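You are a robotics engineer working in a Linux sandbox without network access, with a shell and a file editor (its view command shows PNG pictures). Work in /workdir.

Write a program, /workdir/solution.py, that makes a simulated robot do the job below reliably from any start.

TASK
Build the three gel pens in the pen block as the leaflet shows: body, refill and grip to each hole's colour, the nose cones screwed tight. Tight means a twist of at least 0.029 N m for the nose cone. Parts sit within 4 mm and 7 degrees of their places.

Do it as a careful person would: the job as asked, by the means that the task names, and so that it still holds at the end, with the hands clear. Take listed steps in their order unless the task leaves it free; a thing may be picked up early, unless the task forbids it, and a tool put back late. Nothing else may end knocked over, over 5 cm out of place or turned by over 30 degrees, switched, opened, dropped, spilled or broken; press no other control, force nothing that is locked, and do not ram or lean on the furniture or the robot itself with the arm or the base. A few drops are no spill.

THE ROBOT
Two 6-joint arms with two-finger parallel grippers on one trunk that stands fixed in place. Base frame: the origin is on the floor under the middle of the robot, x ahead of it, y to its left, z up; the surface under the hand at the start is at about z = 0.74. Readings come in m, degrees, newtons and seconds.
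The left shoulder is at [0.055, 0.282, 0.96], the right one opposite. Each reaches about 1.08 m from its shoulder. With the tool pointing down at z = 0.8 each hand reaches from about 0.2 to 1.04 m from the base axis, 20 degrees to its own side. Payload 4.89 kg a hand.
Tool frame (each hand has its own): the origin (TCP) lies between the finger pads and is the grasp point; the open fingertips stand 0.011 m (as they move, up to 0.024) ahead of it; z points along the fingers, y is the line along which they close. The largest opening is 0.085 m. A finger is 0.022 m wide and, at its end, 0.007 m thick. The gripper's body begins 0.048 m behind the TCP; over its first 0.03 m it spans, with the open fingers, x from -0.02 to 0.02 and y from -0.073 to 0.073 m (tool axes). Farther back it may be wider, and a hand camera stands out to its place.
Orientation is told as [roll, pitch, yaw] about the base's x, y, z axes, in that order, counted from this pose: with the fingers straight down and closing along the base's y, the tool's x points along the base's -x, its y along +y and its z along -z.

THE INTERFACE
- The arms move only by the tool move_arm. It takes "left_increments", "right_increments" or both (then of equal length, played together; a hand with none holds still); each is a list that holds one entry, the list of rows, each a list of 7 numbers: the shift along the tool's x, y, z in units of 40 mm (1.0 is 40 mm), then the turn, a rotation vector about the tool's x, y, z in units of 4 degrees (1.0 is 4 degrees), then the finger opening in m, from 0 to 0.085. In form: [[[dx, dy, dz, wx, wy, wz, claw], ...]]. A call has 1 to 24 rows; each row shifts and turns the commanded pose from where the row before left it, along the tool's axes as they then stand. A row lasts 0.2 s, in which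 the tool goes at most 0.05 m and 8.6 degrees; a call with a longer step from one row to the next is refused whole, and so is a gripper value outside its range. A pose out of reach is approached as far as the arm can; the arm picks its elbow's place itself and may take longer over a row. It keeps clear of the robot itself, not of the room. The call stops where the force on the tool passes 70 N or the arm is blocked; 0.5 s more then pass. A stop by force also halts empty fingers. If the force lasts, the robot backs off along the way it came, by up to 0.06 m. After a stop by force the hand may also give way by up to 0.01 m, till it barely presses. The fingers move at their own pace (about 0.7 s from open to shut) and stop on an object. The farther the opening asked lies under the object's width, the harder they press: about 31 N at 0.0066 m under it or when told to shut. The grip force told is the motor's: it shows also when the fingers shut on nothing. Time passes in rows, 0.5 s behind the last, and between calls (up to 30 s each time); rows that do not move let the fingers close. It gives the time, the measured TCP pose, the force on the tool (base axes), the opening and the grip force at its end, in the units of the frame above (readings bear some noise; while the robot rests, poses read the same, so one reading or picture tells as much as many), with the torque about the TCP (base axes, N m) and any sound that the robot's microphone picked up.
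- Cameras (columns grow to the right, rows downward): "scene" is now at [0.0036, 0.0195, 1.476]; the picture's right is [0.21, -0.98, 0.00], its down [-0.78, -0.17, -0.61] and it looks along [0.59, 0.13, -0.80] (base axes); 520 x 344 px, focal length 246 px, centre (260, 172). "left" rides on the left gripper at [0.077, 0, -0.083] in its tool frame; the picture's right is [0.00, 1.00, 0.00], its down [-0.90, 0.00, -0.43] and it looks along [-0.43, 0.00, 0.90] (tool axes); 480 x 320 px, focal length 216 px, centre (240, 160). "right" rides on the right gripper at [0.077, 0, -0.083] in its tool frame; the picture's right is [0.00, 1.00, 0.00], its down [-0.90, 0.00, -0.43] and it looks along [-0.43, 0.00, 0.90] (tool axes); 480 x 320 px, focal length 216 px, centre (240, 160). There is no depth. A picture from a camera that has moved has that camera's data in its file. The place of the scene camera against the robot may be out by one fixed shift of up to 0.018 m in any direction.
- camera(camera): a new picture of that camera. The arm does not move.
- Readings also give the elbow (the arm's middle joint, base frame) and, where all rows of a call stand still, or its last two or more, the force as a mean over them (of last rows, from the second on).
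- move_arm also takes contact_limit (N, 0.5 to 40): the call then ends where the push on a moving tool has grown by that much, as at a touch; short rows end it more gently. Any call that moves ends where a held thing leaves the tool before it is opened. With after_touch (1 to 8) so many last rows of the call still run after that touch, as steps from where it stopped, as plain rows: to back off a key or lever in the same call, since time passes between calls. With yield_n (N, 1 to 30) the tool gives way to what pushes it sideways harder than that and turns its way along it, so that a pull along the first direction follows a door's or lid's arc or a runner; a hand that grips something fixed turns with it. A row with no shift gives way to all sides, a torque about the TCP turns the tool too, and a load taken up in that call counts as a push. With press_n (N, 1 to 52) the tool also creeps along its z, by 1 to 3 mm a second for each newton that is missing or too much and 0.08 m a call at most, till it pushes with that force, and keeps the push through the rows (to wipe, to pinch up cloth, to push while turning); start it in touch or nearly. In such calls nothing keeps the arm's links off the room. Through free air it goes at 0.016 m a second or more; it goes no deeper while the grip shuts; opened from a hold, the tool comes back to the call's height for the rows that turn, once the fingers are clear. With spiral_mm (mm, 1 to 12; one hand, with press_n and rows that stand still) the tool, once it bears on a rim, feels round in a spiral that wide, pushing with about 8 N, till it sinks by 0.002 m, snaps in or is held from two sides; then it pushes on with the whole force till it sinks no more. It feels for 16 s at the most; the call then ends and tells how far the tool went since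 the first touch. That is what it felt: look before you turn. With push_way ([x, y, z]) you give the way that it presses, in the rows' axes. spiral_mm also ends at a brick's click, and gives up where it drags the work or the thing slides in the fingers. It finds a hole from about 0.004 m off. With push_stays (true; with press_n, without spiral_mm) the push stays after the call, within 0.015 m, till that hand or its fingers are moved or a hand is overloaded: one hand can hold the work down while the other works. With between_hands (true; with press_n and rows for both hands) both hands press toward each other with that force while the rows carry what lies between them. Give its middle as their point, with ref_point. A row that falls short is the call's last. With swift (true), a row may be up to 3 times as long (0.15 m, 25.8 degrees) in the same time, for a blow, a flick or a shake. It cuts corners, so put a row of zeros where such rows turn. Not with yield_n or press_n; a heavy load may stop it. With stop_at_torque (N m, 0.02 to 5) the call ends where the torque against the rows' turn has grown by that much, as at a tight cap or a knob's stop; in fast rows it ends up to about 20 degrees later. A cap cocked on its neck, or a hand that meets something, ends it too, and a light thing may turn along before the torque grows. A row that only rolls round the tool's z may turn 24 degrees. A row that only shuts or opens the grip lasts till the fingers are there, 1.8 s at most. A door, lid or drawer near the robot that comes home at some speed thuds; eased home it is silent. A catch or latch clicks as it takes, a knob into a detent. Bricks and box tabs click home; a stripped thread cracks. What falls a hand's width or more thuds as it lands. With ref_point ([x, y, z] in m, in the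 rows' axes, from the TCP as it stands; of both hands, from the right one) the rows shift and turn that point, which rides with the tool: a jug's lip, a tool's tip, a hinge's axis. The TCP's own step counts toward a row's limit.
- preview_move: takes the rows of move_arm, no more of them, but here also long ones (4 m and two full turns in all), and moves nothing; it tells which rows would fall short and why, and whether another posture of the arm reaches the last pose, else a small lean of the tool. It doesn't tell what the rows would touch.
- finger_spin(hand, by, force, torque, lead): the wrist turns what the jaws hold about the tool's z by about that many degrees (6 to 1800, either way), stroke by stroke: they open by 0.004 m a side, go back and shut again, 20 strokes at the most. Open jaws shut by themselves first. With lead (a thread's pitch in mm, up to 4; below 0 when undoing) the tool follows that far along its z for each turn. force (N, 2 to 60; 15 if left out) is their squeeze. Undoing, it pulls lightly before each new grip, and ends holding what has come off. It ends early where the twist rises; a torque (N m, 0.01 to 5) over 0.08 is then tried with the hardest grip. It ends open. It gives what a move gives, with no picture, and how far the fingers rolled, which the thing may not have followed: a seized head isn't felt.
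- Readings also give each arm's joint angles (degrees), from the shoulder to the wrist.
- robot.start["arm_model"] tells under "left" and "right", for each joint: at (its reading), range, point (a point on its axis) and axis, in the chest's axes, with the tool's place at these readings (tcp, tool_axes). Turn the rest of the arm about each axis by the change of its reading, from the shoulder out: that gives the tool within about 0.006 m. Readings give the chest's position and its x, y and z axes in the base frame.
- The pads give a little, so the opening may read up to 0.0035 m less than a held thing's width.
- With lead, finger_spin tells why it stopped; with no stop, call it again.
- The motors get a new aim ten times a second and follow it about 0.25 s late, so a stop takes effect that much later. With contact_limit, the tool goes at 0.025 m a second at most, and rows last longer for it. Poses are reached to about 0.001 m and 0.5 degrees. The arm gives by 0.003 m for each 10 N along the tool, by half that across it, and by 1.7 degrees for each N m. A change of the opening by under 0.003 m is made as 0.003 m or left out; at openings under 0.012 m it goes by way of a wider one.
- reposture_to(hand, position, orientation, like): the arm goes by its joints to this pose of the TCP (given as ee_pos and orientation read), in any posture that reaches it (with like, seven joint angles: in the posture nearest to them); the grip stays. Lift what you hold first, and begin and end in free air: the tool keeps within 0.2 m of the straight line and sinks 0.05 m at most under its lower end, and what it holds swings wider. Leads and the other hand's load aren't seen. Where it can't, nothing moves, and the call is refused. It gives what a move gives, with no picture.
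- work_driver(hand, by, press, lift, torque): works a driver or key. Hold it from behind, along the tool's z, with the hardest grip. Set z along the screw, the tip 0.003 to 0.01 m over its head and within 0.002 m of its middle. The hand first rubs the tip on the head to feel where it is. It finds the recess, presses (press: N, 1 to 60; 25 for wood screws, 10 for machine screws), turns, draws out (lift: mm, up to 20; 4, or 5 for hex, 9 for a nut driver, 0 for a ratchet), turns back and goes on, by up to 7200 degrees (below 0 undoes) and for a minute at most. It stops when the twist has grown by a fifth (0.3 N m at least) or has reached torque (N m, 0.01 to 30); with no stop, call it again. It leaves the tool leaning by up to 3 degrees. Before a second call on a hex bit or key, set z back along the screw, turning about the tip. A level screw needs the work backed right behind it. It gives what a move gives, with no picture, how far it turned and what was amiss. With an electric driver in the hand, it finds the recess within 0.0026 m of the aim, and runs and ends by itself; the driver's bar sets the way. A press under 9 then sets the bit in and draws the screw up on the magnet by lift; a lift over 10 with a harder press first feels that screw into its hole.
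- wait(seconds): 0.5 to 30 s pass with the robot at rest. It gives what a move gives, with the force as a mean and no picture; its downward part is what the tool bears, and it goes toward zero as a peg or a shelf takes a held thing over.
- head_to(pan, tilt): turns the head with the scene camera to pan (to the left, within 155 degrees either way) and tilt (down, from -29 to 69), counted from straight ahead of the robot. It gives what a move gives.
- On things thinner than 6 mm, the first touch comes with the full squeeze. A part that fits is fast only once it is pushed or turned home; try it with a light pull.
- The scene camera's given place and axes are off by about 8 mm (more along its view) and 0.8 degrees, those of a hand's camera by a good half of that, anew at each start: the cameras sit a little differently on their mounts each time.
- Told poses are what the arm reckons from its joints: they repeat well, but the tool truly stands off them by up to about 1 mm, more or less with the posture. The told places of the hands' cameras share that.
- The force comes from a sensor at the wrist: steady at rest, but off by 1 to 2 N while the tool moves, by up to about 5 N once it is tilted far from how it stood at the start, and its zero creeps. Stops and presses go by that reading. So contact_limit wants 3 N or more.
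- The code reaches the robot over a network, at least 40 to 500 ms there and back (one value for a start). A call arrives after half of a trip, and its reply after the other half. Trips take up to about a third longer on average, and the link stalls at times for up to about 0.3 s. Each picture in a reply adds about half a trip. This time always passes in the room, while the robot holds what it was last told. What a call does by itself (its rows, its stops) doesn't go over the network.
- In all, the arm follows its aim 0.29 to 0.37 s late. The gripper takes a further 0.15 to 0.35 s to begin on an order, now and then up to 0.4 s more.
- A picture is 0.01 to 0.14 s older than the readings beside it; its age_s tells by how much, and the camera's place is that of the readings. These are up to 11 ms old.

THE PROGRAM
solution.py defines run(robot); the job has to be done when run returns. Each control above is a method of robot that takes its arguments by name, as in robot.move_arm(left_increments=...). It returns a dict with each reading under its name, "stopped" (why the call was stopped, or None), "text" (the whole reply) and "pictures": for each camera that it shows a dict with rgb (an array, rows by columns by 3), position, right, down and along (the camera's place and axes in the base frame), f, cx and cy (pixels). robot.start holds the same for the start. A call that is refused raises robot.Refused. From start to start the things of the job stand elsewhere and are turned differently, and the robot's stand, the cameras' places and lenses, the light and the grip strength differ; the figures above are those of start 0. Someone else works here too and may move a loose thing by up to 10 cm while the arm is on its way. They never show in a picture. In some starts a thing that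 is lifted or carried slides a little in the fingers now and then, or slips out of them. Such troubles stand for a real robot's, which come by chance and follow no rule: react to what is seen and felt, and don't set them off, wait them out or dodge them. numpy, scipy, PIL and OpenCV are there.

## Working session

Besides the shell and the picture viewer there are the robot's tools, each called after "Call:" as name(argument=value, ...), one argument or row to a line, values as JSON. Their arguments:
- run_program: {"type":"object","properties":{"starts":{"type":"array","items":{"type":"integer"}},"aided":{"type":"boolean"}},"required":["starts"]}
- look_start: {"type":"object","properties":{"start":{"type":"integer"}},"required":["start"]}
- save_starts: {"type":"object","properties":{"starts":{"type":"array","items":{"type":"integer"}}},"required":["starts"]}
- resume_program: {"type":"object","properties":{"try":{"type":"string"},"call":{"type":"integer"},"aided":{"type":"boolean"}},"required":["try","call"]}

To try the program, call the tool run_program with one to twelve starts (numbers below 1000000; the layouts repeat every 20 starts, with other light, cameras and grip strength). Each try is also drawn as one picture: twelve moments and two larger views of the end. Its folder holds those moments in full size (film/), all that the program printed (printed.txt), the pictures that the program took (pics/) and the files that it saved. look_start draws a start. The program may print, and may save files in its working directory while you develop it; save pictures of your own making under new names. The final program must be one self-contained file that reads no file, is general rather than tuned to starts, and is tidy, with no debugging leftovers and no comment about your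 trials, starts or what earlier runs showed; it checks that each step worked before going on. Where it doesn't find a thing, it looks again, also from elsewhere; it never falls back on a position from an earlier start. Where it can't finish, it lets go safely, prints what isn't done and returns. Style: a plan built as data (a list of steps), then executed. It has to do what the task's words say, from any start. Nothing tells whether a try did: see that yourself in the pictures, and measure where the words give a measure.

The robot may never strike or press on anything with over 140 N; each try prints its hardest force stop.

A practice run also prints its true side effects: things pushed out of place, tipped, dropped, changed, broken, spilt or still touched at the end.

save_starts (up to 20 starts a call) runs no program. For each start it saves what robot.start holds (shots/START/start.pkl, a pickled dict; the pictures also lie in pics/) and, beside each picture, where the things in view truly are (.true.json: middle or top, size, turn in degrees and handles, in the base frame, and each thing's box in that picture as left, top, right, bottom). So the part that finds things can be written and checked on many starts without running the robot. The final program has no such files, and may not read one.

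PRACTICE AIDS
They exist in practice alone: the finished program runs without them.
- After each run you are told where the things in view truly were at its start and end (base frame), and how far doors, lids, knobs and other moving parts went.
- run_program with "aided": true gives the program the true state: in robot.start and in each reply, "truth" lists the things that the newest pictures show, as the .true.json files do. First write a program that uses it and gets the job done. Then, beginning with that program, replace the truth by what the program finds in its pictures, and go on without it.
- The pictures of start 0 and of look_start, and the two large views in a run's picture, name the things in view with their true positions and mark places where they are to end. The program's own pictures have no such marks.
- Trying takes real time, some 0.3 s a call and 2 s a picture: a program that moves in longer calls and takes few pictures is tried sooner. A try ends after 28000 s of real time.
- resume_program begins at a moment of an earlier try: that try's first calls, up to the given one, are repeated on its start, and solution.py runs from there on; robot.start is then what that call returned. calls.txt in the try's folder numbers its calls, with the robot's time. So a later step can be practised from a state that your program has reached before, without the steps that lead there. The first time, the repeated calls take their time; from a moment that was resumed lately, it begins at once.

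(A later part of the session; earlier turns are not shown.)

```bash
cd /workdir; ls runs | tail -15; grep -nE '!!!|DROP|located|pick |search|Putting' runs/030_start50/log.txt | cut -c1-220 | head -120
```

```text
029_start43
029_start44
029_start45
029_start46
029_start47
030_start40
030_start41
030_start42
030_start45
030_start46
030_start47
030_start48
030_start49
030_start50
030_start51
13:[76 p31 229s]  located pink body [485.4 375.8 766. ] tilt 90 hd -57 sc 0.95 err [-0.6  0.8  0. ] truth tilt 90
14:[76 p31 229s]  pick left at [481.9 381.3 781.2] merit 2.90 open 20 lean -60 down 30 roll -0 load [-13.2   0.    9.9]
25:[112 p39 324s]  located teal body [522.8 400.8 766.1] tilt 90 hd -57 sc 1.10 err [-1.2  0.8  0.1] truth tilt 90
26:[112 p39 324s]  pick left at [519.2 406.3 781.3] merit 2.90 open 20 lean -60 down 30 roll -0 load [-13.2   0.    9.9]
35:[146 p47 411s]  located purple body [447.  351.8 766. ] tilt 90 hd -57 sc 1.02 err [-1.   0.8 -0. ] truth tilt 90
36:[146 p47 411s]  pick left at [443.5 357.2 781.2] merit 2.90 open 20 lean -60 down 30 roll -0 load [-13.2   0.    9.9]
37:[152 p47 430s] DROP body from [446.9 352.  795.4]
38:[154 p47 433s] !!! mount body purple: the body slipped out of the left hand
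42:[155 p47 436s]  search body purple
44:[175 p55 489s]  located purple body [446.8 352.7 766. ] tilt 90 hd -57 sc 1.03 err [-1.2 -0.3 -0. ] truth tilt 90
45:[175 p55 489s]  pick left at [448.7 349.7 781.2] merit 2.90 open 20 lean -60 down 30 roll 0 load [-4.6  0.  14.9]
54:[208 p63 572s]  located pink refill [ 599.  -124.9  808.5] tilt 0 hd 42 sc 1.18 err [-1.   0.1  0.5] truth tilt 0
55:[208 p63 572s]  pick right at [ 599.2 -124.8  832.9] merit 3.18 open 15 lean 0 down 0 roll 0 load [-0.   0.  24.4]
65:[255 p71 698s]  located teal refill [598.7 -34.7 808.5] tilt 1 hd -121 sc 1.03 err [-1.3  0.3  0.5] truth tilt 0
66:[255 p71 698s]  pick right at [598.5 -35.  832.9] merit 3.18 open 15 lean 0 down 1 roll 0 load [-0.   0.  24.4]
68:[263 p71 723s] DROP refill from [572.   -4.4 888.4]
69:Putting on the refill: the refill slipped out of the right hand
70:[265 p71 726s] !!! mount refill teal: the refill slipped out of the right hand
74:[268 p71 735s]  search refill teal
77:[292 p79 810s]  located teal refill [607.7  32.1 742.8] tilt 90 hd -120 sc 1.22 err [ -9.3 -12.9  -0.2] truth tilt 90
79:[292 p79 810s]  pick right at [607.8  32.3 768.1] merit 0.93 open 15 lean -75 down 15 roll -0 load [-6.7  0.  24.4]
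91:[336 p87 926s]  located purple refill [598.9 -79.9 808.4] tilt 1 hd -81 sc 1.01 err [-1.1  0.1  0.4] truth tilt 0
92:[336 p87 926s]  pick right at [599.  -80.1 832.8] merit 3.18 open 15 lean 0 down 1 roll 0 load [-0.   0.  24.4]
102:[383 p95 1050s]  located pink grip [ 561.  -104.1  764. ] tilt 0 hd 0 sc 1.12 err [-2.  -0.1  0. ] truth tilt 0
103:[383 p95 1050s]  pick right at [ 557.3 -106.3  786.2] merit 3.10 open 22 lean -15 down 15 roll 0 load [ 1.6  0.  22.6]
115:[430 p103 1174s]  located teal grip [558.9 -17.1 764. ] tilt 0 hd 0 sc 1.30 err [-1.1 -0.1  0. ] truth tilt 0
116:[430 p103 1174s]  pick right at [556.9 -18.2 786.7] merit 3.15 open 22 lean -15 down 15 roll 0 load [ 3.6  0.  22.6]
128:[476 p111 1306s]  located purple grip [ 629.3 -118.   754. ] tilt 0 hd 0 sc 1.29 err [-0.7  0.   0. ] truth tilt 0
129:[476 p111 1306s]  pick right at [ 631.3 -118.   771.5] merit 3.13 open 22 lean 0 down 0 roll 0 load [ 2.   0.  17.5]
130:[482 p111 1324s] DROP grip from [ 629.1 -118.   790.3]
131:[484 p111 1327s] !!! mount grip purple: the grip slipped out of the right hand
135:[485 p111 1332s]  search grip purple
137:[506 p119 1396s]  located purple grip [ 628.6 -117.6  754. ] tilt 0 hd 0 sc 1.21 err [-1.4  0.4  0. ] truth tilt 0
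138:[506 p119 1396s]  pick right at [ 636.9 -117.6  775.1] merit 3.00 open 22 lean 15 down 15 roll 0 load [ 2.6  0.  22.6]
150:[556 p130 1547s]  located  nose cone [ 583.1 -195.   745.2] tilt 103 hd 112 sc 0.56 err [-0.9  0.   0.2] truth tilt 103
152:[556 p130 1547s]  pick right at [ 584.6 -198.6  768.6] merit 2.98 open 22 lean -103 down 0 roll 0 load [-3.9  0.  23.4]
156:[584 p136 1634s]  located  nose cone [ 360.4 -100.7  745.2] tilt 103 hd -44 sc 0.57 err [-0.6  0.3  0.2] truth tilt 103
158:[584 p136 1634s]  pick right at [ 364.9 -105.   765.6] merit 1.73 open 22 lean -45 down 58 roll 0 load [-14.    0.   16.2]
159:[590 p136 1655s] DROP nose cone from [ 360.3 -100.6  773. ]
160:[592 p136 1658s] !!! mount nose cone pink: the nose cone slipped out of the right hand
164:[610 p142 1712s]  located  nose cone [531.5 -52.7 755.2] tilt 103 hd -170 sc 0.55 err [0.5 0.3 0.2] truth tilt 103
166:[610 p142 1712s]  pick left at [523.9 -54.  773.2] merit 1.35 open 22 lean -45 down 58 roll 0 load [-11.2   0.   16.2]
188:[711 p159 2085s]  located  nose cone [507.9 -58.3 755.2] tilt 103 hd 146 sc 0.57 err [-1.1 -0.3  0.2] truth tilt 103
190:[711 p159 2085s]  pick right at [505.7 -61.6 777.4] merit 2.19 open 33 lean -180 down 0 roll 0 load [ 4.  -0.1 22.2]
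194:[737 p165 2160s]  located  nose cone [360.2 -59.8 745.2] tilt 103 hd -51 sc 0.55 err [-1.8  0.2  0.2] truth tilt 103
196:[737 p165 2160s]  pick right at [352.7 -50.6 768.6] merit 2.58 open 22 lean -103 down 0 roll 0 load [-11.9  -0.   23.4]
200:[761 p171 2226s]  located  nose cone [358.4 -82.3 745.2] tilt 103 hd -62 sc 0.55 err [-0.6  0.7  0.2] truth tilt 103
202:[761 p171 2226s]  pick right at [361.3 -87.9 765.6] merit 1.73 open 22 lean -45 down 58 roll 0 load [-14.    0.   16.2]
209:Putting on the nose cone: the nose cone does not go in
215:Putting on the nose cone: the nose cone does not go in
221:Putting on the nose cone: the nose cone does not go in
222:[825 p180 2428s] !!! mount nose cone teal: the nose cone does not go in
232:[849 p186 2500s]  located  nose cone [381.2  40.2 745.2] tilt 103 hd -65 sc 0.54 err [-0.8  0.2  0.2] truth tilt 103
234:[849 p186 2500s]  pick right at [383.8  34.5 765.6] merit 1.73 open 22 lean -45 down 58 roll -0 load [-14.    0.   16.2]
241:Putting on the nose cone: the nose cone does not go in
247:Putting on the nose cone: the nose cone does not go in
253:Putting on the nose cone: the nose cone does not go in
254:[913 p195 2705s] !!! mount nose cone teal: the nose cone does not go in
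260:[949 p207 2806s]  located  nose cone [344.9  43.9 745.2] tilt 103 hd -135 sc 0.56 err [-1.1 -0.1  0.2] truth tilt 103
262:[949 p207 2806s]  pick right at [347.7  46.6 768.6] merit 2.98 open 22 lean 103 down 0 roll 0 load [ 3.9  0.  23.4]
266:[974 p213 2878s]  located  nose cone [360.3  40.3 745.2] tilt 103 hd -51 sc 0.56 err [-0.7  0.3  0.2] truth tilt 103
268:[974 p213 2878s]  pick right at [364.3  35.5 765.6] merit 1.73 open 22 lean -45 down 58 roll 0 load [-14.    0.   16.2]
275:Putting on the nose cone: the nose cone does not go in
281:Putting on the nose cone: the nose cone does not go in
287:Putting on the nose cone: the nose cone does not go in
288:[1038 p222 3084s] !!! mount nose cone teal: the nose cone does not go in
300:[1062 p228 3171s]  located  nose cone [360.5  60.5 745.2] tilt 103 hd -59 sc 0.55 err [-1.5  0.5  0.2] truth tilt 103
302:[1062 p228 3171s]  pick right at [363.8  55.1 765.6] merit 1.73 open 22 lean -45 down 58 roll 0 load [-14.    0.   16.2]
309:Putting on the nose cone: the nose cone does not go in
315:Putting on the nose cone: the nose cone does not go in
321:Putting on the nose cone: the nose cone does not go in
322:[1126 p237 3378s] !!! mount nose cone teal: the nose cone does not go in
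328:[1164 p249 3491s]  located  nose cone [350.4  41.8 745.2] tilt 103 hd -111 sc 0.60 err [-1.6  0.8  0.2] truth tilt 103
330:[1164 p249 3491s]  pick right at [351.8  45.4 768.6] merit 2.98 open 22 lean -103 down 0 roll 0 load [-3.9  0.  23.4]
334:[1190 p255 3564s]  located  nose cone [360.4  39.3 745.2] tilt 103 hd -65 sc 0.54 err [-0.6  0.3  0.2] truth tilt 103
336:[1190 p255 3564s]  pick right at [363.1  33.7 765.6] merit 1.73 open 22 lean -45 down 58 roll 0 load [-14.    0.   16.2]
343:Putting on the nose cone: the nose cone does not go in
349:Putting on the nose cone: the nose cone does not go in
355:Putting on the nose cone: the nose cone does not go in
356:[1255 p264 3774s] !!! mount nose cone teal: the nose cone does not go in
362:[1293 p276 3889s]  located  nose cone [360.5  59.5 751. ] tilt 0 hd 0 sc 0.69 err [-1.5 -0.5  0. ] truth tilt 0
363:[1293 p276 3889s]  pick right at [360.5  59.5 765.8] merit 2.26 open 22 lean 0 down 0 roll 0 load [-0.   0.  14.8]
370:Putting on the nose cone: the nose cone does not go in
376:Putting on the nose cone: the nose cone does not go in
382:Putting on the nose cone: the nose cone does not go in
383:[1364 p285 4131s] !!! mount nose cone teal: the nose cone does not go in
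389:[1390 p291 4204s]  located  nose cone [360.5  59.6 751. ] tilt 0 hd 0 sc 0.69 err [-1.5 -0.4  0. ] truth tilt 0
390:[1390 p291 4204s]  pick right at [360.5  59.6 765.8] merit 2.26 open 22 lean 0 down 0 roll 0 load [-0.   0.  14.8]
409:[1487 p310 4556s]  located  nose cone [ 359.5 -101.1  751. ] tilt 0 hd 0 sc 0.69 err [-1.5 -0.1  0. ] truth tilt 0
410:[1487 p310 4556s]  pick right at [ 359.5 -101.1  765.8] merit 2.26 open 22 lean 0 down 0 roll 0 load [-0.   0.  14.8]
417:Putting on the nose cone: the nose cone does not go in
423:Putting on the nose cone: the nose cone does not go in
429:Putting on the nose cone: the nose cone does not go in
430:[1558 p319 4796s] !!! mount nose cone teal: the nose cone does not go in
436:[1582 p325 4864s]  located  nose cone [360.2  59.3 751. ] tilt 0 hd 0 sc 0.69 err [-0.8 -0.7  0. ] truth tilt 0
437:[1582 p325 4864s]  pick right at [360.2  59.3 765.8] merit 2.26 open 22 lean 0 down 0 roll 0 load [-0.   0.  14.8]
444:Putting on the nose cone: the nose cone does not go in
450:Putting on the nose cone: the nose cone does not go in
456:Putting on the nose cone: the nose cone does not go in
457:[1653 p334 5103s] !!! mount nose cone teal: the nose cone does not go in
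475:[1692 p346 5222s]  located  nose cone [328.5 112.9 745.2] tilt 103 hd 122 sc 0.60 err [-0.5 -0.1  0.2] truth tilt 103
477:[1692 p346 5222s]  pick right at [330.6 109.6 768.6] merit 2.98 open 22 lean -103 down 0 roll 0 load [-3.9  0.  23.4]
481:[1718 p352 5299s]  located  nose cone [360.3  59.6 745.2] tilt 103 hd -57 sc 0.53 err [-0.7  0.6  0.2] truth tilt 103
483:[1718 p352 5299s]  pick right at [363.7  54.3 765.6] merit 1.73 open 22 lean -45 down 58 roll 0 load [-14.    0.   16.2]
490:Putting on the nose cone: the nose cone does not go in
496:Putting on the nose cone: the nose cone does not go in
502:Putting on the nose cone: the nose cone does not go in
503:[1782 p361 5508s] !!! mount nose cone teal: the nose cone does not go in
510:[1820 p373 5626s]  located  nose cone [358.2  59.1 751. ] tilt 0 hd 0 sc 0.71 err [-0.8  0.1  0. ] truth tilt 0
511:[1820 p373 5626s]  pick right at [358.2  59.1 765.8] merit 2.26 open 22 lean 0 down 0 roll 0 load [-0.   0.  14.8]
518:Putting on the nose cone: the nose cone does not go in
524:Putting on the nose cone: the nose cone does not go in
530:Putting on the nose cone: the nose cone does not go in
531:[1891 p382 5866s] !!! mount nose cone teal: the nose cone does not go in
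537:[1915 p388 5933s]  located  nose cone [360.5  59.1 751. ] tilt 0 hd 0 sc 0.69 err [-1.5  0.1  0. ] truth tilt 0
538:[1915 p388 5933s]  pick right at [360.5  59.1 765.8] merit 2.26 open 22 lean 0 down 0 roll 0 load [-0.   0.  14.8]
545:Putting on the nose cone: the nose cone does not go in
551:Putting on the nose cone: the nose cone does not go in
557:Putting on the nose cone: the nose cone does not go in
558:[1986 p397 6169s] !!! mount nose cone teal: the nose cone does not go in
```

```bash
cd /workdir; cat runs/030_start50/printed.txt | cut -c1-220 | tail -60; wc -l src/*.py; grep -hE 'ValueError|IndexError|Traceback' runs/030_*/log.txt runs/030_*/printed.txt | head
```

```text
16 troubles; Not done: put a nose cone on the teal pen; screw the teal pen's nose cone tight ; last: mount nose cone teal
   256 src/p1_geometry.py
   170 src/p2_motion.py
   326 src/p3_view.py
   411 src/p4_parts.py
   224 src/p5_choices.py
   643 src/p6_builder.py
  2030 total
```

```bash
cd /workdir; sed -n '112,262p' runs/030_start50/log.txt | cut -c1-230
```

```text
[420 p100 1147s]   rings 0.81 n2 [510.6 122.1] bias [0.  0.  0.4]
[420 p100 1147s]   shows grip n2 True [('body', 818, -1, 0, 0), ('refill', 843, -1, 0, 0), ('grip', 864, -1, 1, 0)] rise -0.5
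[420 p100 1147s] == mount ['grip', 'teal'] cpu 170
[430 p103 1174s]  located teal grip [558.9 -17.1 764. ] tilt 0 hd 0 sc 1.30 err [-1.1 -0.1  0. ] truth tilt 0
[430 p103 1174s]  pick right at [556.9 -18.2 786.7] merit 3.15 open 22 lean -15 down 15 roll 0 load [ 3.6  0.  22.6]
[437 p103 1198s]   picked op 0.008 sq 14.8
[446 p106 1221s]   rings 0.83 n3 [510.3 120.9] bias [0.  0.  0.4]
[446 p106 1221s]   held moved [0.9 0.8 0.7] turned 1.4 sc 0.74 err [-0.8  0.2 -0.6] truth tilt 0 | assumed err [-1.4 -0.7  0.3] t
[452 p106 1239s]   hold left of 3 best 1.24 toward -130 pitch 58 op 0.0112 F [ 1.  -1.2  1.4]
[452 p106 1239s]   insert right at [509.4 122.3 953.7] seat [510.3 120.9 850. ] deepest 850.0
[454 p106 1244s]    move_arm right [510.9 122.4 922.6] op=0.0131 F=[-0.5, -1.3, 1.2] Mz=0.04 stop=touch []
[455 p106 1255s]    move_arm right [510.4 124.3 888.4] op=0.0131 F=[-0.4, -1.2, 1.0] Mz=0.02 stop=sank ['the right tool went since the first touch: [-0.0005, 0.0017, -0.0344]']
[456 p106 1256s]   inserted bottom [510.1 122.6 850. ] op 0.0131
[467 p108 1281s]   rings 0.79 n2 [510.3 121.2] bias [0.  0.  0.4]
[467 p108 1281s]   shows grip n2 True [('body', 818, -1, 0, 0), ('refill', 843, -1, 0, 179), ('grip', 864, -1, 0, 0)] rise -1.0
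[467 p108 1281s] == mount ['grip', 'purple'] cpu 187
[476 p111 1306s]  located purple grip [ 629.3 -118.   754. ] tilt 0 hd 0 sc 1.29 err [-0.7  0.   0. ] truth tilt 0
[476 p111 1306s]  pick right at [ 631.3 -118.   771.5] merit 3.13 open 22 lean 0 down 0 roll 0 load [ 2.   0.  17.5]
[482 p111 1324s] DROP grip from [ 629.1 -118.   790.3]
[484 p111 1327s] !!! mount grip purple: the grip slipped out of the right hand
put on the purple grip: the grip slipped out of the right hand
[484 p111 1327s] == clear_hands [] cpu 192
[485 p111 1332s] == mount ['grip', 'purple'] cpu 192
[485 p111 1332s]  search grip purple
[499 p116 1373s]  survey [ 631.2 -118. ]: pug 1.35, n 0.60, n 0.54
[506 p119 1396s]  located purple grip [ 628.6 -117.6  754. ] tilt 0 hd 0 sc 1.21 err [-1.4  0.4  0. ] truth tilt 0
[506 p119 1396s]  pick right at [ 636.9 -117.6  775.1] merit 3.00 open 22 lean 15 down 15 roll 0 load [ 2.6  0.  22.6]
[512 p119 1423s]   picked op 0.0072 sq 25.0
[520 p122 1442s]   rings 0.77 n3 [510.5 120.9] bias [0.  0.  0.4]
[520 p122 1442s]   held moved [0.2 1.8 1.4] turned 0.5 sc 0.66 err [ 0.   1.  -0.9] truth tilt 0 | assumed err [-1.8  0.4  0.3] t
[526 p122 1455s]   hold left of 3 best 1.24 toward -140 pitch 50 op 0.0112 F [-0.2 -1.7  1.1]
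[526 p122 1455s]   insert right at [542.6  67.2 951.4] seat [544.1  77.3 850. ] deepest 850.0
[528 p122 1459s]    move_arm right [543.3  67.7 921. ] op=0.0128 F=[-0.2, 0.0, 0.4] Mz=0.0 stop=touch []
[529 p122 1477s]    move_arm right [546.2  69.3 885.9] op=0.0128 F=[-0.1, -0.5, 8.9] Mz=-0.02 stop=None ['the right tool went since the first touch: [0.0027, 0.0016, -0.0347]']
[530 p122 1478s]   inserted bottom [546.2  79.  848.8] op 0.0128
[539 p124 1495s]   rings 0.91 n2 [510.6 121.1] bias [0.  0.  0.4]
[539 p124 1495s]   shows grip n2 True [('body', 818, 0, 1, 0), ('refill', 843, -1, 0, 0), ('grip', 864, -1, 1, 0)] rise 0.0
[539 p124 1495s] == mount ['nose cone', 'pink'] cpu 219
[556 p130 1547s]  located  nose cone [ 583.1 -195.   745.2] tilt 103 hd 112 sc 0.56 err [-0.9  0.   0.2] truth tilt 103
[556 p130 1547s]   team ('left', 1.05)
[556 p130 1547s]  pick right at [ 584.6 -198.6  768.6] merit 2.98 open 22 lean -103 down 0 roll 0 load [-3.9  0.  23.4]
[564 p130 1582s]   picked op 0.0128 sq 41.8
[564 p130 1582s]  put aside
[564 p130 1582s]   team ('right', 1.73)
[584 p136 1634s]  located  nose cone [ 360.4 -100.7  745.2] tilt 103 hd -44 sc 0.57 err [-0.6  0.3  0.2] truth tilt 103
[584 p136 1634s]   team ('right', 1.73)
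[584 p136 1634s]  pick right at [ 364.9 -105.   765.6] merit 1.73 open 22 lean -45 down 58 roll 0 load [-14.    0.   16.2]
[590 p136 1655s] DROP nose cone from [ 360.3 -100.6  773. ]
[592 p136 1658s] !!! mount nose cone pink: the nose cone slipped out of the right hand
put a nose cone on the pink pen: the nose cone slipped out of the right hand
[592 p136 1658s] == clear_hands [] cpu 245
[593 p136 1663s] == mount ['nose cone', 'pink'] cpu 245
[610 p142 1712s]  located  nose cone [531.5 -52.7 755.2] tilt 103 hd -170 sc 0.55 err [0.5 0.3 0.2] truth tilt 103
[610 p142 1712s]   team ('left', 1.35)
[610 p142 1712s]  pick left at [523.9 -54.  773.2] merit 1.35 open 22 lean -45 down 58 roll 0 load [-11.2   0.   16.2]
[619 p142 1749s]   picked op 0.0128 sq 41.3
[628 p145 1777s]   rings 0.69 n3 [510.3 121.1] bias [ 1.2 -0.  -0. ]
[635 p145 1795s]   hold right of 8 best 1.64 toward 40 pitch 58 op 0.0115 F [-1.9  1.3 -0.2]
[635 p145 1795s]   insert left at [489.8 178.  928.9] seat [476.6 164.5 878. ] deepest 881.0
[637 p145 1799s]    move_arm left [490.3 178.3 899. ] op=0.0128 F=[1.5, -1.9, 2.5] Mz=-0.33 stop=touch []
[638 p145 1807s]    move_arm left [489.9 175.7 895.5] op=0.0128 F=[0.4, -2.3, 1.0] Mz=-0.28 stop=sank ['the left tool went since the first touch: [-0.0005, -0.0024, -0.0034]']
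[639 p145 1808s]   inserted bottom [475.9 162.2 880.6] op 0.0128
[649 p147 1829s]   rings 0.75 n2 [510.4 121. ] bias [ 1.2 -0.  -0. ]
[649 p147 1829s]   shows nose cone n2 True [('body', 818, -1, 0, 0), ('refill', 843, -1, 0, 0), ('grip', 864, -1, 0, 0), ('cone', 892, -1, 0, 0)]
[649 p147 1829s] == screw ['pink'] cpu 263
[657 p149 1853s]   rings 0.78 n2 [514.1 142.7] bias [0.  0.  0.4]
[657 p149 1853s]   pen block moved 38
[662 p151 1862s]   rings 0.79 n2 [514.4 142.9] bias [0.  0.  0.4]
[669 p153 1880s]   rings 0.79 n2 [514.6 143.2] bias [0.  0.  0.4]
[674 p153 1897s]   hold left of 20 best 1.97 toward -130 pitch 58 op 0.0112 F [ 0.8 -1.2  0.8]
[677 p153 1903s]   closed right at [472.5 178.8 905. ] op 0.0128
[678 p153 1933s]    finger_spin right [473.6 179.4 903.9] op=0.0195 F=[-0.3, -0.8, 0.0] Mz=0.01 stop=None ['fingers rolled: 400.0']
[680 p153 1964s]    finger_spin right [473.2 178.9 903.9] op=0.0195 F=[-0.6, -1.0, -0.6] Mz=0.0 stop=None ['fingers rolled: 400.0']
[682 p153 2002s]    finger_spin right [472.9 178.5 904.8] op=0.0203 F=[-0.2, -0.9, -0.2] Mz=0.0 stop=the twist at the wrist rose to the torque asked for ['fingers rolled: 284.0', 'stopped: the twist at the wrist rose to the torque
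[687 p153 2021s]    finger_spin right [472.6 178.4 903.9] op=0.0195 F=[-0.4, -0.7, 0.0] Mz=0.01 stop=the twist at the wrist rose to the torque asked for ['fingers rolled: 0.0', 'stopped: the twist at the wrist rose to the torque a
[692 p153 2030s] == mount ['nose cone', 'teal'] cpu 274
[711 p159 2085s]  located  nose cone [507.9 -58.3 755.2] tilt 103 hd 146 sc 0.57 err [-1.1 -0.3  0.2] truth tilt 103
[711 p159 2085s]   team None
[711 p159 2085s]  pick right at [505.7 -61.6 777.4] merit 2.19 open 33 lean -180 down 0 roll 0 load [ 4.  -0.1 22.2]
[718 p159 2114s]   picked op 0.0227 sq 40.9
[718 p159 2114s]  put aside
[718 p159 2114s]   team ('right', 1.73)
[737 p165 2160s]  located  nose cone [360.2 -59.8 745.2] tilt 103 hd -51 sc 0.55 err [-1.8  0.2  0.2] truth tilt 103
[737 p165 2160s]   team ('right', 0.77)
[737 p165 2160s]  pick right at [352.7 -50.6 768.6] merit 2.58 open 22 lean -103 down 0 roll 0 load [-11.9  -0.   23.4]
[743 p165 2181s]   picked op 0.0131 sq 40.9
[743 p165 2181s]  put aside
[743 p165 2181s]   team ('right', 1.73)
[761 p171 2226s]  located  nose cone [358.4 -82.3 745.2] tilt 103 hd -62 sc 0.55 err [-0.6  0.7  0.2] truth tilt 103
[761 p171 2226s]   team ('right', 1.73)
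[761 p171 2226s]  pick right at [361.3 -87.9 765.6] merit 1.73 open 22 lean -45 down 58 roll 0 load [-14.    0.   16.2]
[767 p171 2245s]   picked op 0.0128 sq 40.7
[778 p174 2280s]   rings 0.90 n3 [514.2 143.1] bias [0.  0.  0.4]
[783 p174 2291s]   hold left of 20 best 1.81 toward -130 pitch 66 op 0.0115 F [ 1.2 -2.6  1. ]
[783 p174 2291s]   insert right at [499.5 128.7 926.5] seat [514.2 143.1 878. ] deepest 881.0
[785 p174 2295s]    move_arm right [500.5 129.  898.9] op=0.0128 F=[-1.9, 1.5, 0.1] Mz=-0.23 stop=touch []
[786 p174 2313s]    move_arm right [497.6 126.5 898.2] op=0.0128 F=[3.3, 4.2, 4.3] Mz=-0.18 stop=None ['the right tool went since the first touch: [-0.003, -0.0023, 0.0001]']
Putting on the nose cone: the nose cone does not go in
[798 p177 2339s]   rings 0.89 n3 [514.2 143.2] bias [0.  0.  0.4]
[803 p177 2351s]   hold left of 20 best 1.81 toward -130 pitch 58 op 0.0115 F [ 0.9 -1.9  2.2]
[803 p177 2351s]   insert right at [499.6 127.7 924.7] seat [514.2 143.2 878. ] deepest 881.0
[805 p177 2355s]    move_arm right [500.7 128.5 898.4] op=0.0128 F=[-1.3, 1.4, 0.7] Mz=-0.18 stop=touch []
[806 p177 2373s]    move_arm right [499.  130.1 898.2] op=0.0128 F=[5.6, 0.5, 4.5] Mz=-0.28 stop=None ['the right tool went since the first touch: [-0.0019, 0.0015, 0.0]']
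Putting on the nose cone: the nose cone does not go in
[817 p180 2394s]   rings 0.87 n3 [514.7 143.3] bias [0.  0.  0.4]
[822 p180 2406s]   hold left of 20 best 1.80 toward -130 pitch 58 op 0.0115 F [ 0.4 -2.3  1.3]
[822 p180 2406s]   insert right at [499.  128.6 924.9] seat [514.7 143.3 878. ] deepest 881.0
[824 p180 2410s]    move_arm right [501.8 128.1 898.3] op=0.0128 F=[-1.1, 1.0, 0.6] Mz=-0.16 stop=touch []
[825 p180 2428s]    move_arm right [502.2 125.9 898.1] op=0.0128 F=[-1.5, 1.0, 4.6] Mz=-0.18 stop=None ['the right tool went since the first touch: [0.0, -0.0016, -0.0001]']
Putting on the nose cone: the nose cone does not go in
[825 p180 2428s] !!! mount nose cone teal: the nose cone does not go in
put a nose cone on the teal pen: the nose cone does not go in
[825 p180 2428s] == clear_hands [] cpu 323
[829 p180 2439s]  put aside
[829 p180 2439s]   team None
[829 p180 2439s]   team ('left', 1.05)
[829 p180 2439s]   team None
[829 p180 2439s]   team ('left', 1.05)
[829 p180 2439s]   team ('right', 1.47)
[836 p180 2466s] == mount ['nose cone', 'teal'] cpu 332
[849 p186 2500s]  located  nose cone [381.2  40.2 745.2] tilt 103 hd -65 sc 0.54 err [-0.8  0.2  0.2] truth tilt 103
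[849 p186 2500s]   team ('right', 1.73)
[849 p186 2500s]  pick right at [383.8  34.5 765.6] merit 1.73 open 22 lean -45 down 58 roll -0 load [-14.    0.   16.2]
[855 p186 2524s]   picked op 0.0128 sq 40.6
[866 p189 2559s]   rings 0.92 n3 [514.4 143. ] bias [0.  0.  0.4]
[871 p189 2570s]   hold left of 20 best 1.81 toward -130 pitch 66 op 0.0112 F [ 0.2 -3.   2.1]
[871 p189 2570s]   insert right at [500.3 128.1 926.9] seat [514.4 143.  878. ] deepest 881.0
[873 p189 2574s]    move_arm right [501.6 129.2 897.4] op=0.0128 F=[-2.1, 1.6, 1.1] Mz=-0.21 stop=touch []
[874 p189 2591s]    move_arm right [502.9 127.6 897.1] op=0.0128 F=[-3.4, 6.6, 4.5] Mz=-0.14 stop=None ['the right tool went since the first touch: [0.0012, -0.0018, 0.0]']
Putting on the nose cone: the nose cone does not go in
[886 p192 2617s]   rings 0.89 n3 [514.3 142.9] bias [0.  0.  0.4]
[891 p192 2629s]   hold left of 20 best 1.81 toward -130 pitch 58 op 0.0112 F [ 1.  -3.1  2. ]
[891 p192 2629s]   insert right at [500.1 127.5 926.2] seat [514.3 142.9 878. ] deepest 881.0
[893 p192 2633s]    move_arm right [500.5 128.7 898. ] op=0.0128 F=[-1.7, 1.0, 0.9] Mz=-0.19 stop=touch []
[894 p192 2650s]    move_arm right [500.1 131.2 897.1] op=0.0128 F=[-2.9, -1.6, 5.3] Mz=-0.22 stop=None ['the right tool went since the first touch: [-0.0003, 0.0031, 0.0]']
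Putting on the nose cone: the nose cone does not go in
[905 p195 2671s]   rings 0.81 n3 [514.6 143.1] bias [0.  0.  0.4]
[910 p195 2684s]   hold left of 20 best 1.80 toward -130 pitch 58 op 0.0112 F [ 0.2 -2.6  1.7]
[910 p195 2684s]   insert right at [500.4 130.  925.3] seat [514.6 143.1 878. ] deepest 881.0
[912 p195 2688s]    move_arm right [501.  129.6 897.3] op=0.0128 F=[-2.2, 1.2, 1.1] Mz=-0.22 stop=touch []
[913 p195 2705s]    move_arm right [500.9 129.7 897.1] op=0.0128 F=[-2.0, 0.7, 4.5] Mz=-0.21 stop=None ['the right tool went since the first touch: [-0.0001, 0.0001, -0.0001]']
Putting on the nose cone: the nose cone does not go in
[913 p195 2705s] !!! mount nose cone teal: the nose cone does not go in
put a nose cone on the teal pen: the nose cone does not go in
[913 p195 2705s] == clear_hands [] cpu 352
[917 p195 2716s]  put aside
[917 p195 2716s]   team ('right', 1.47)
[924 p195 2738s] == mount ['nose cone', 'teal'] cpu 356
[949 p207 2806s]  located  nose cone [344.9  43.9 745.2] tilt 103 hd -135 sc 0.56 err [-1.1 -0.1  0.2] truth tilt 103
[949 p207 2806s]   team ('left', 1.05)
[949 p207 2806s]  pick right at [347.7  46.6 768.6] merit 2.98 open 22 lean 103 down 0 roll 0 load [ 3.9  0.  23.4]
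```

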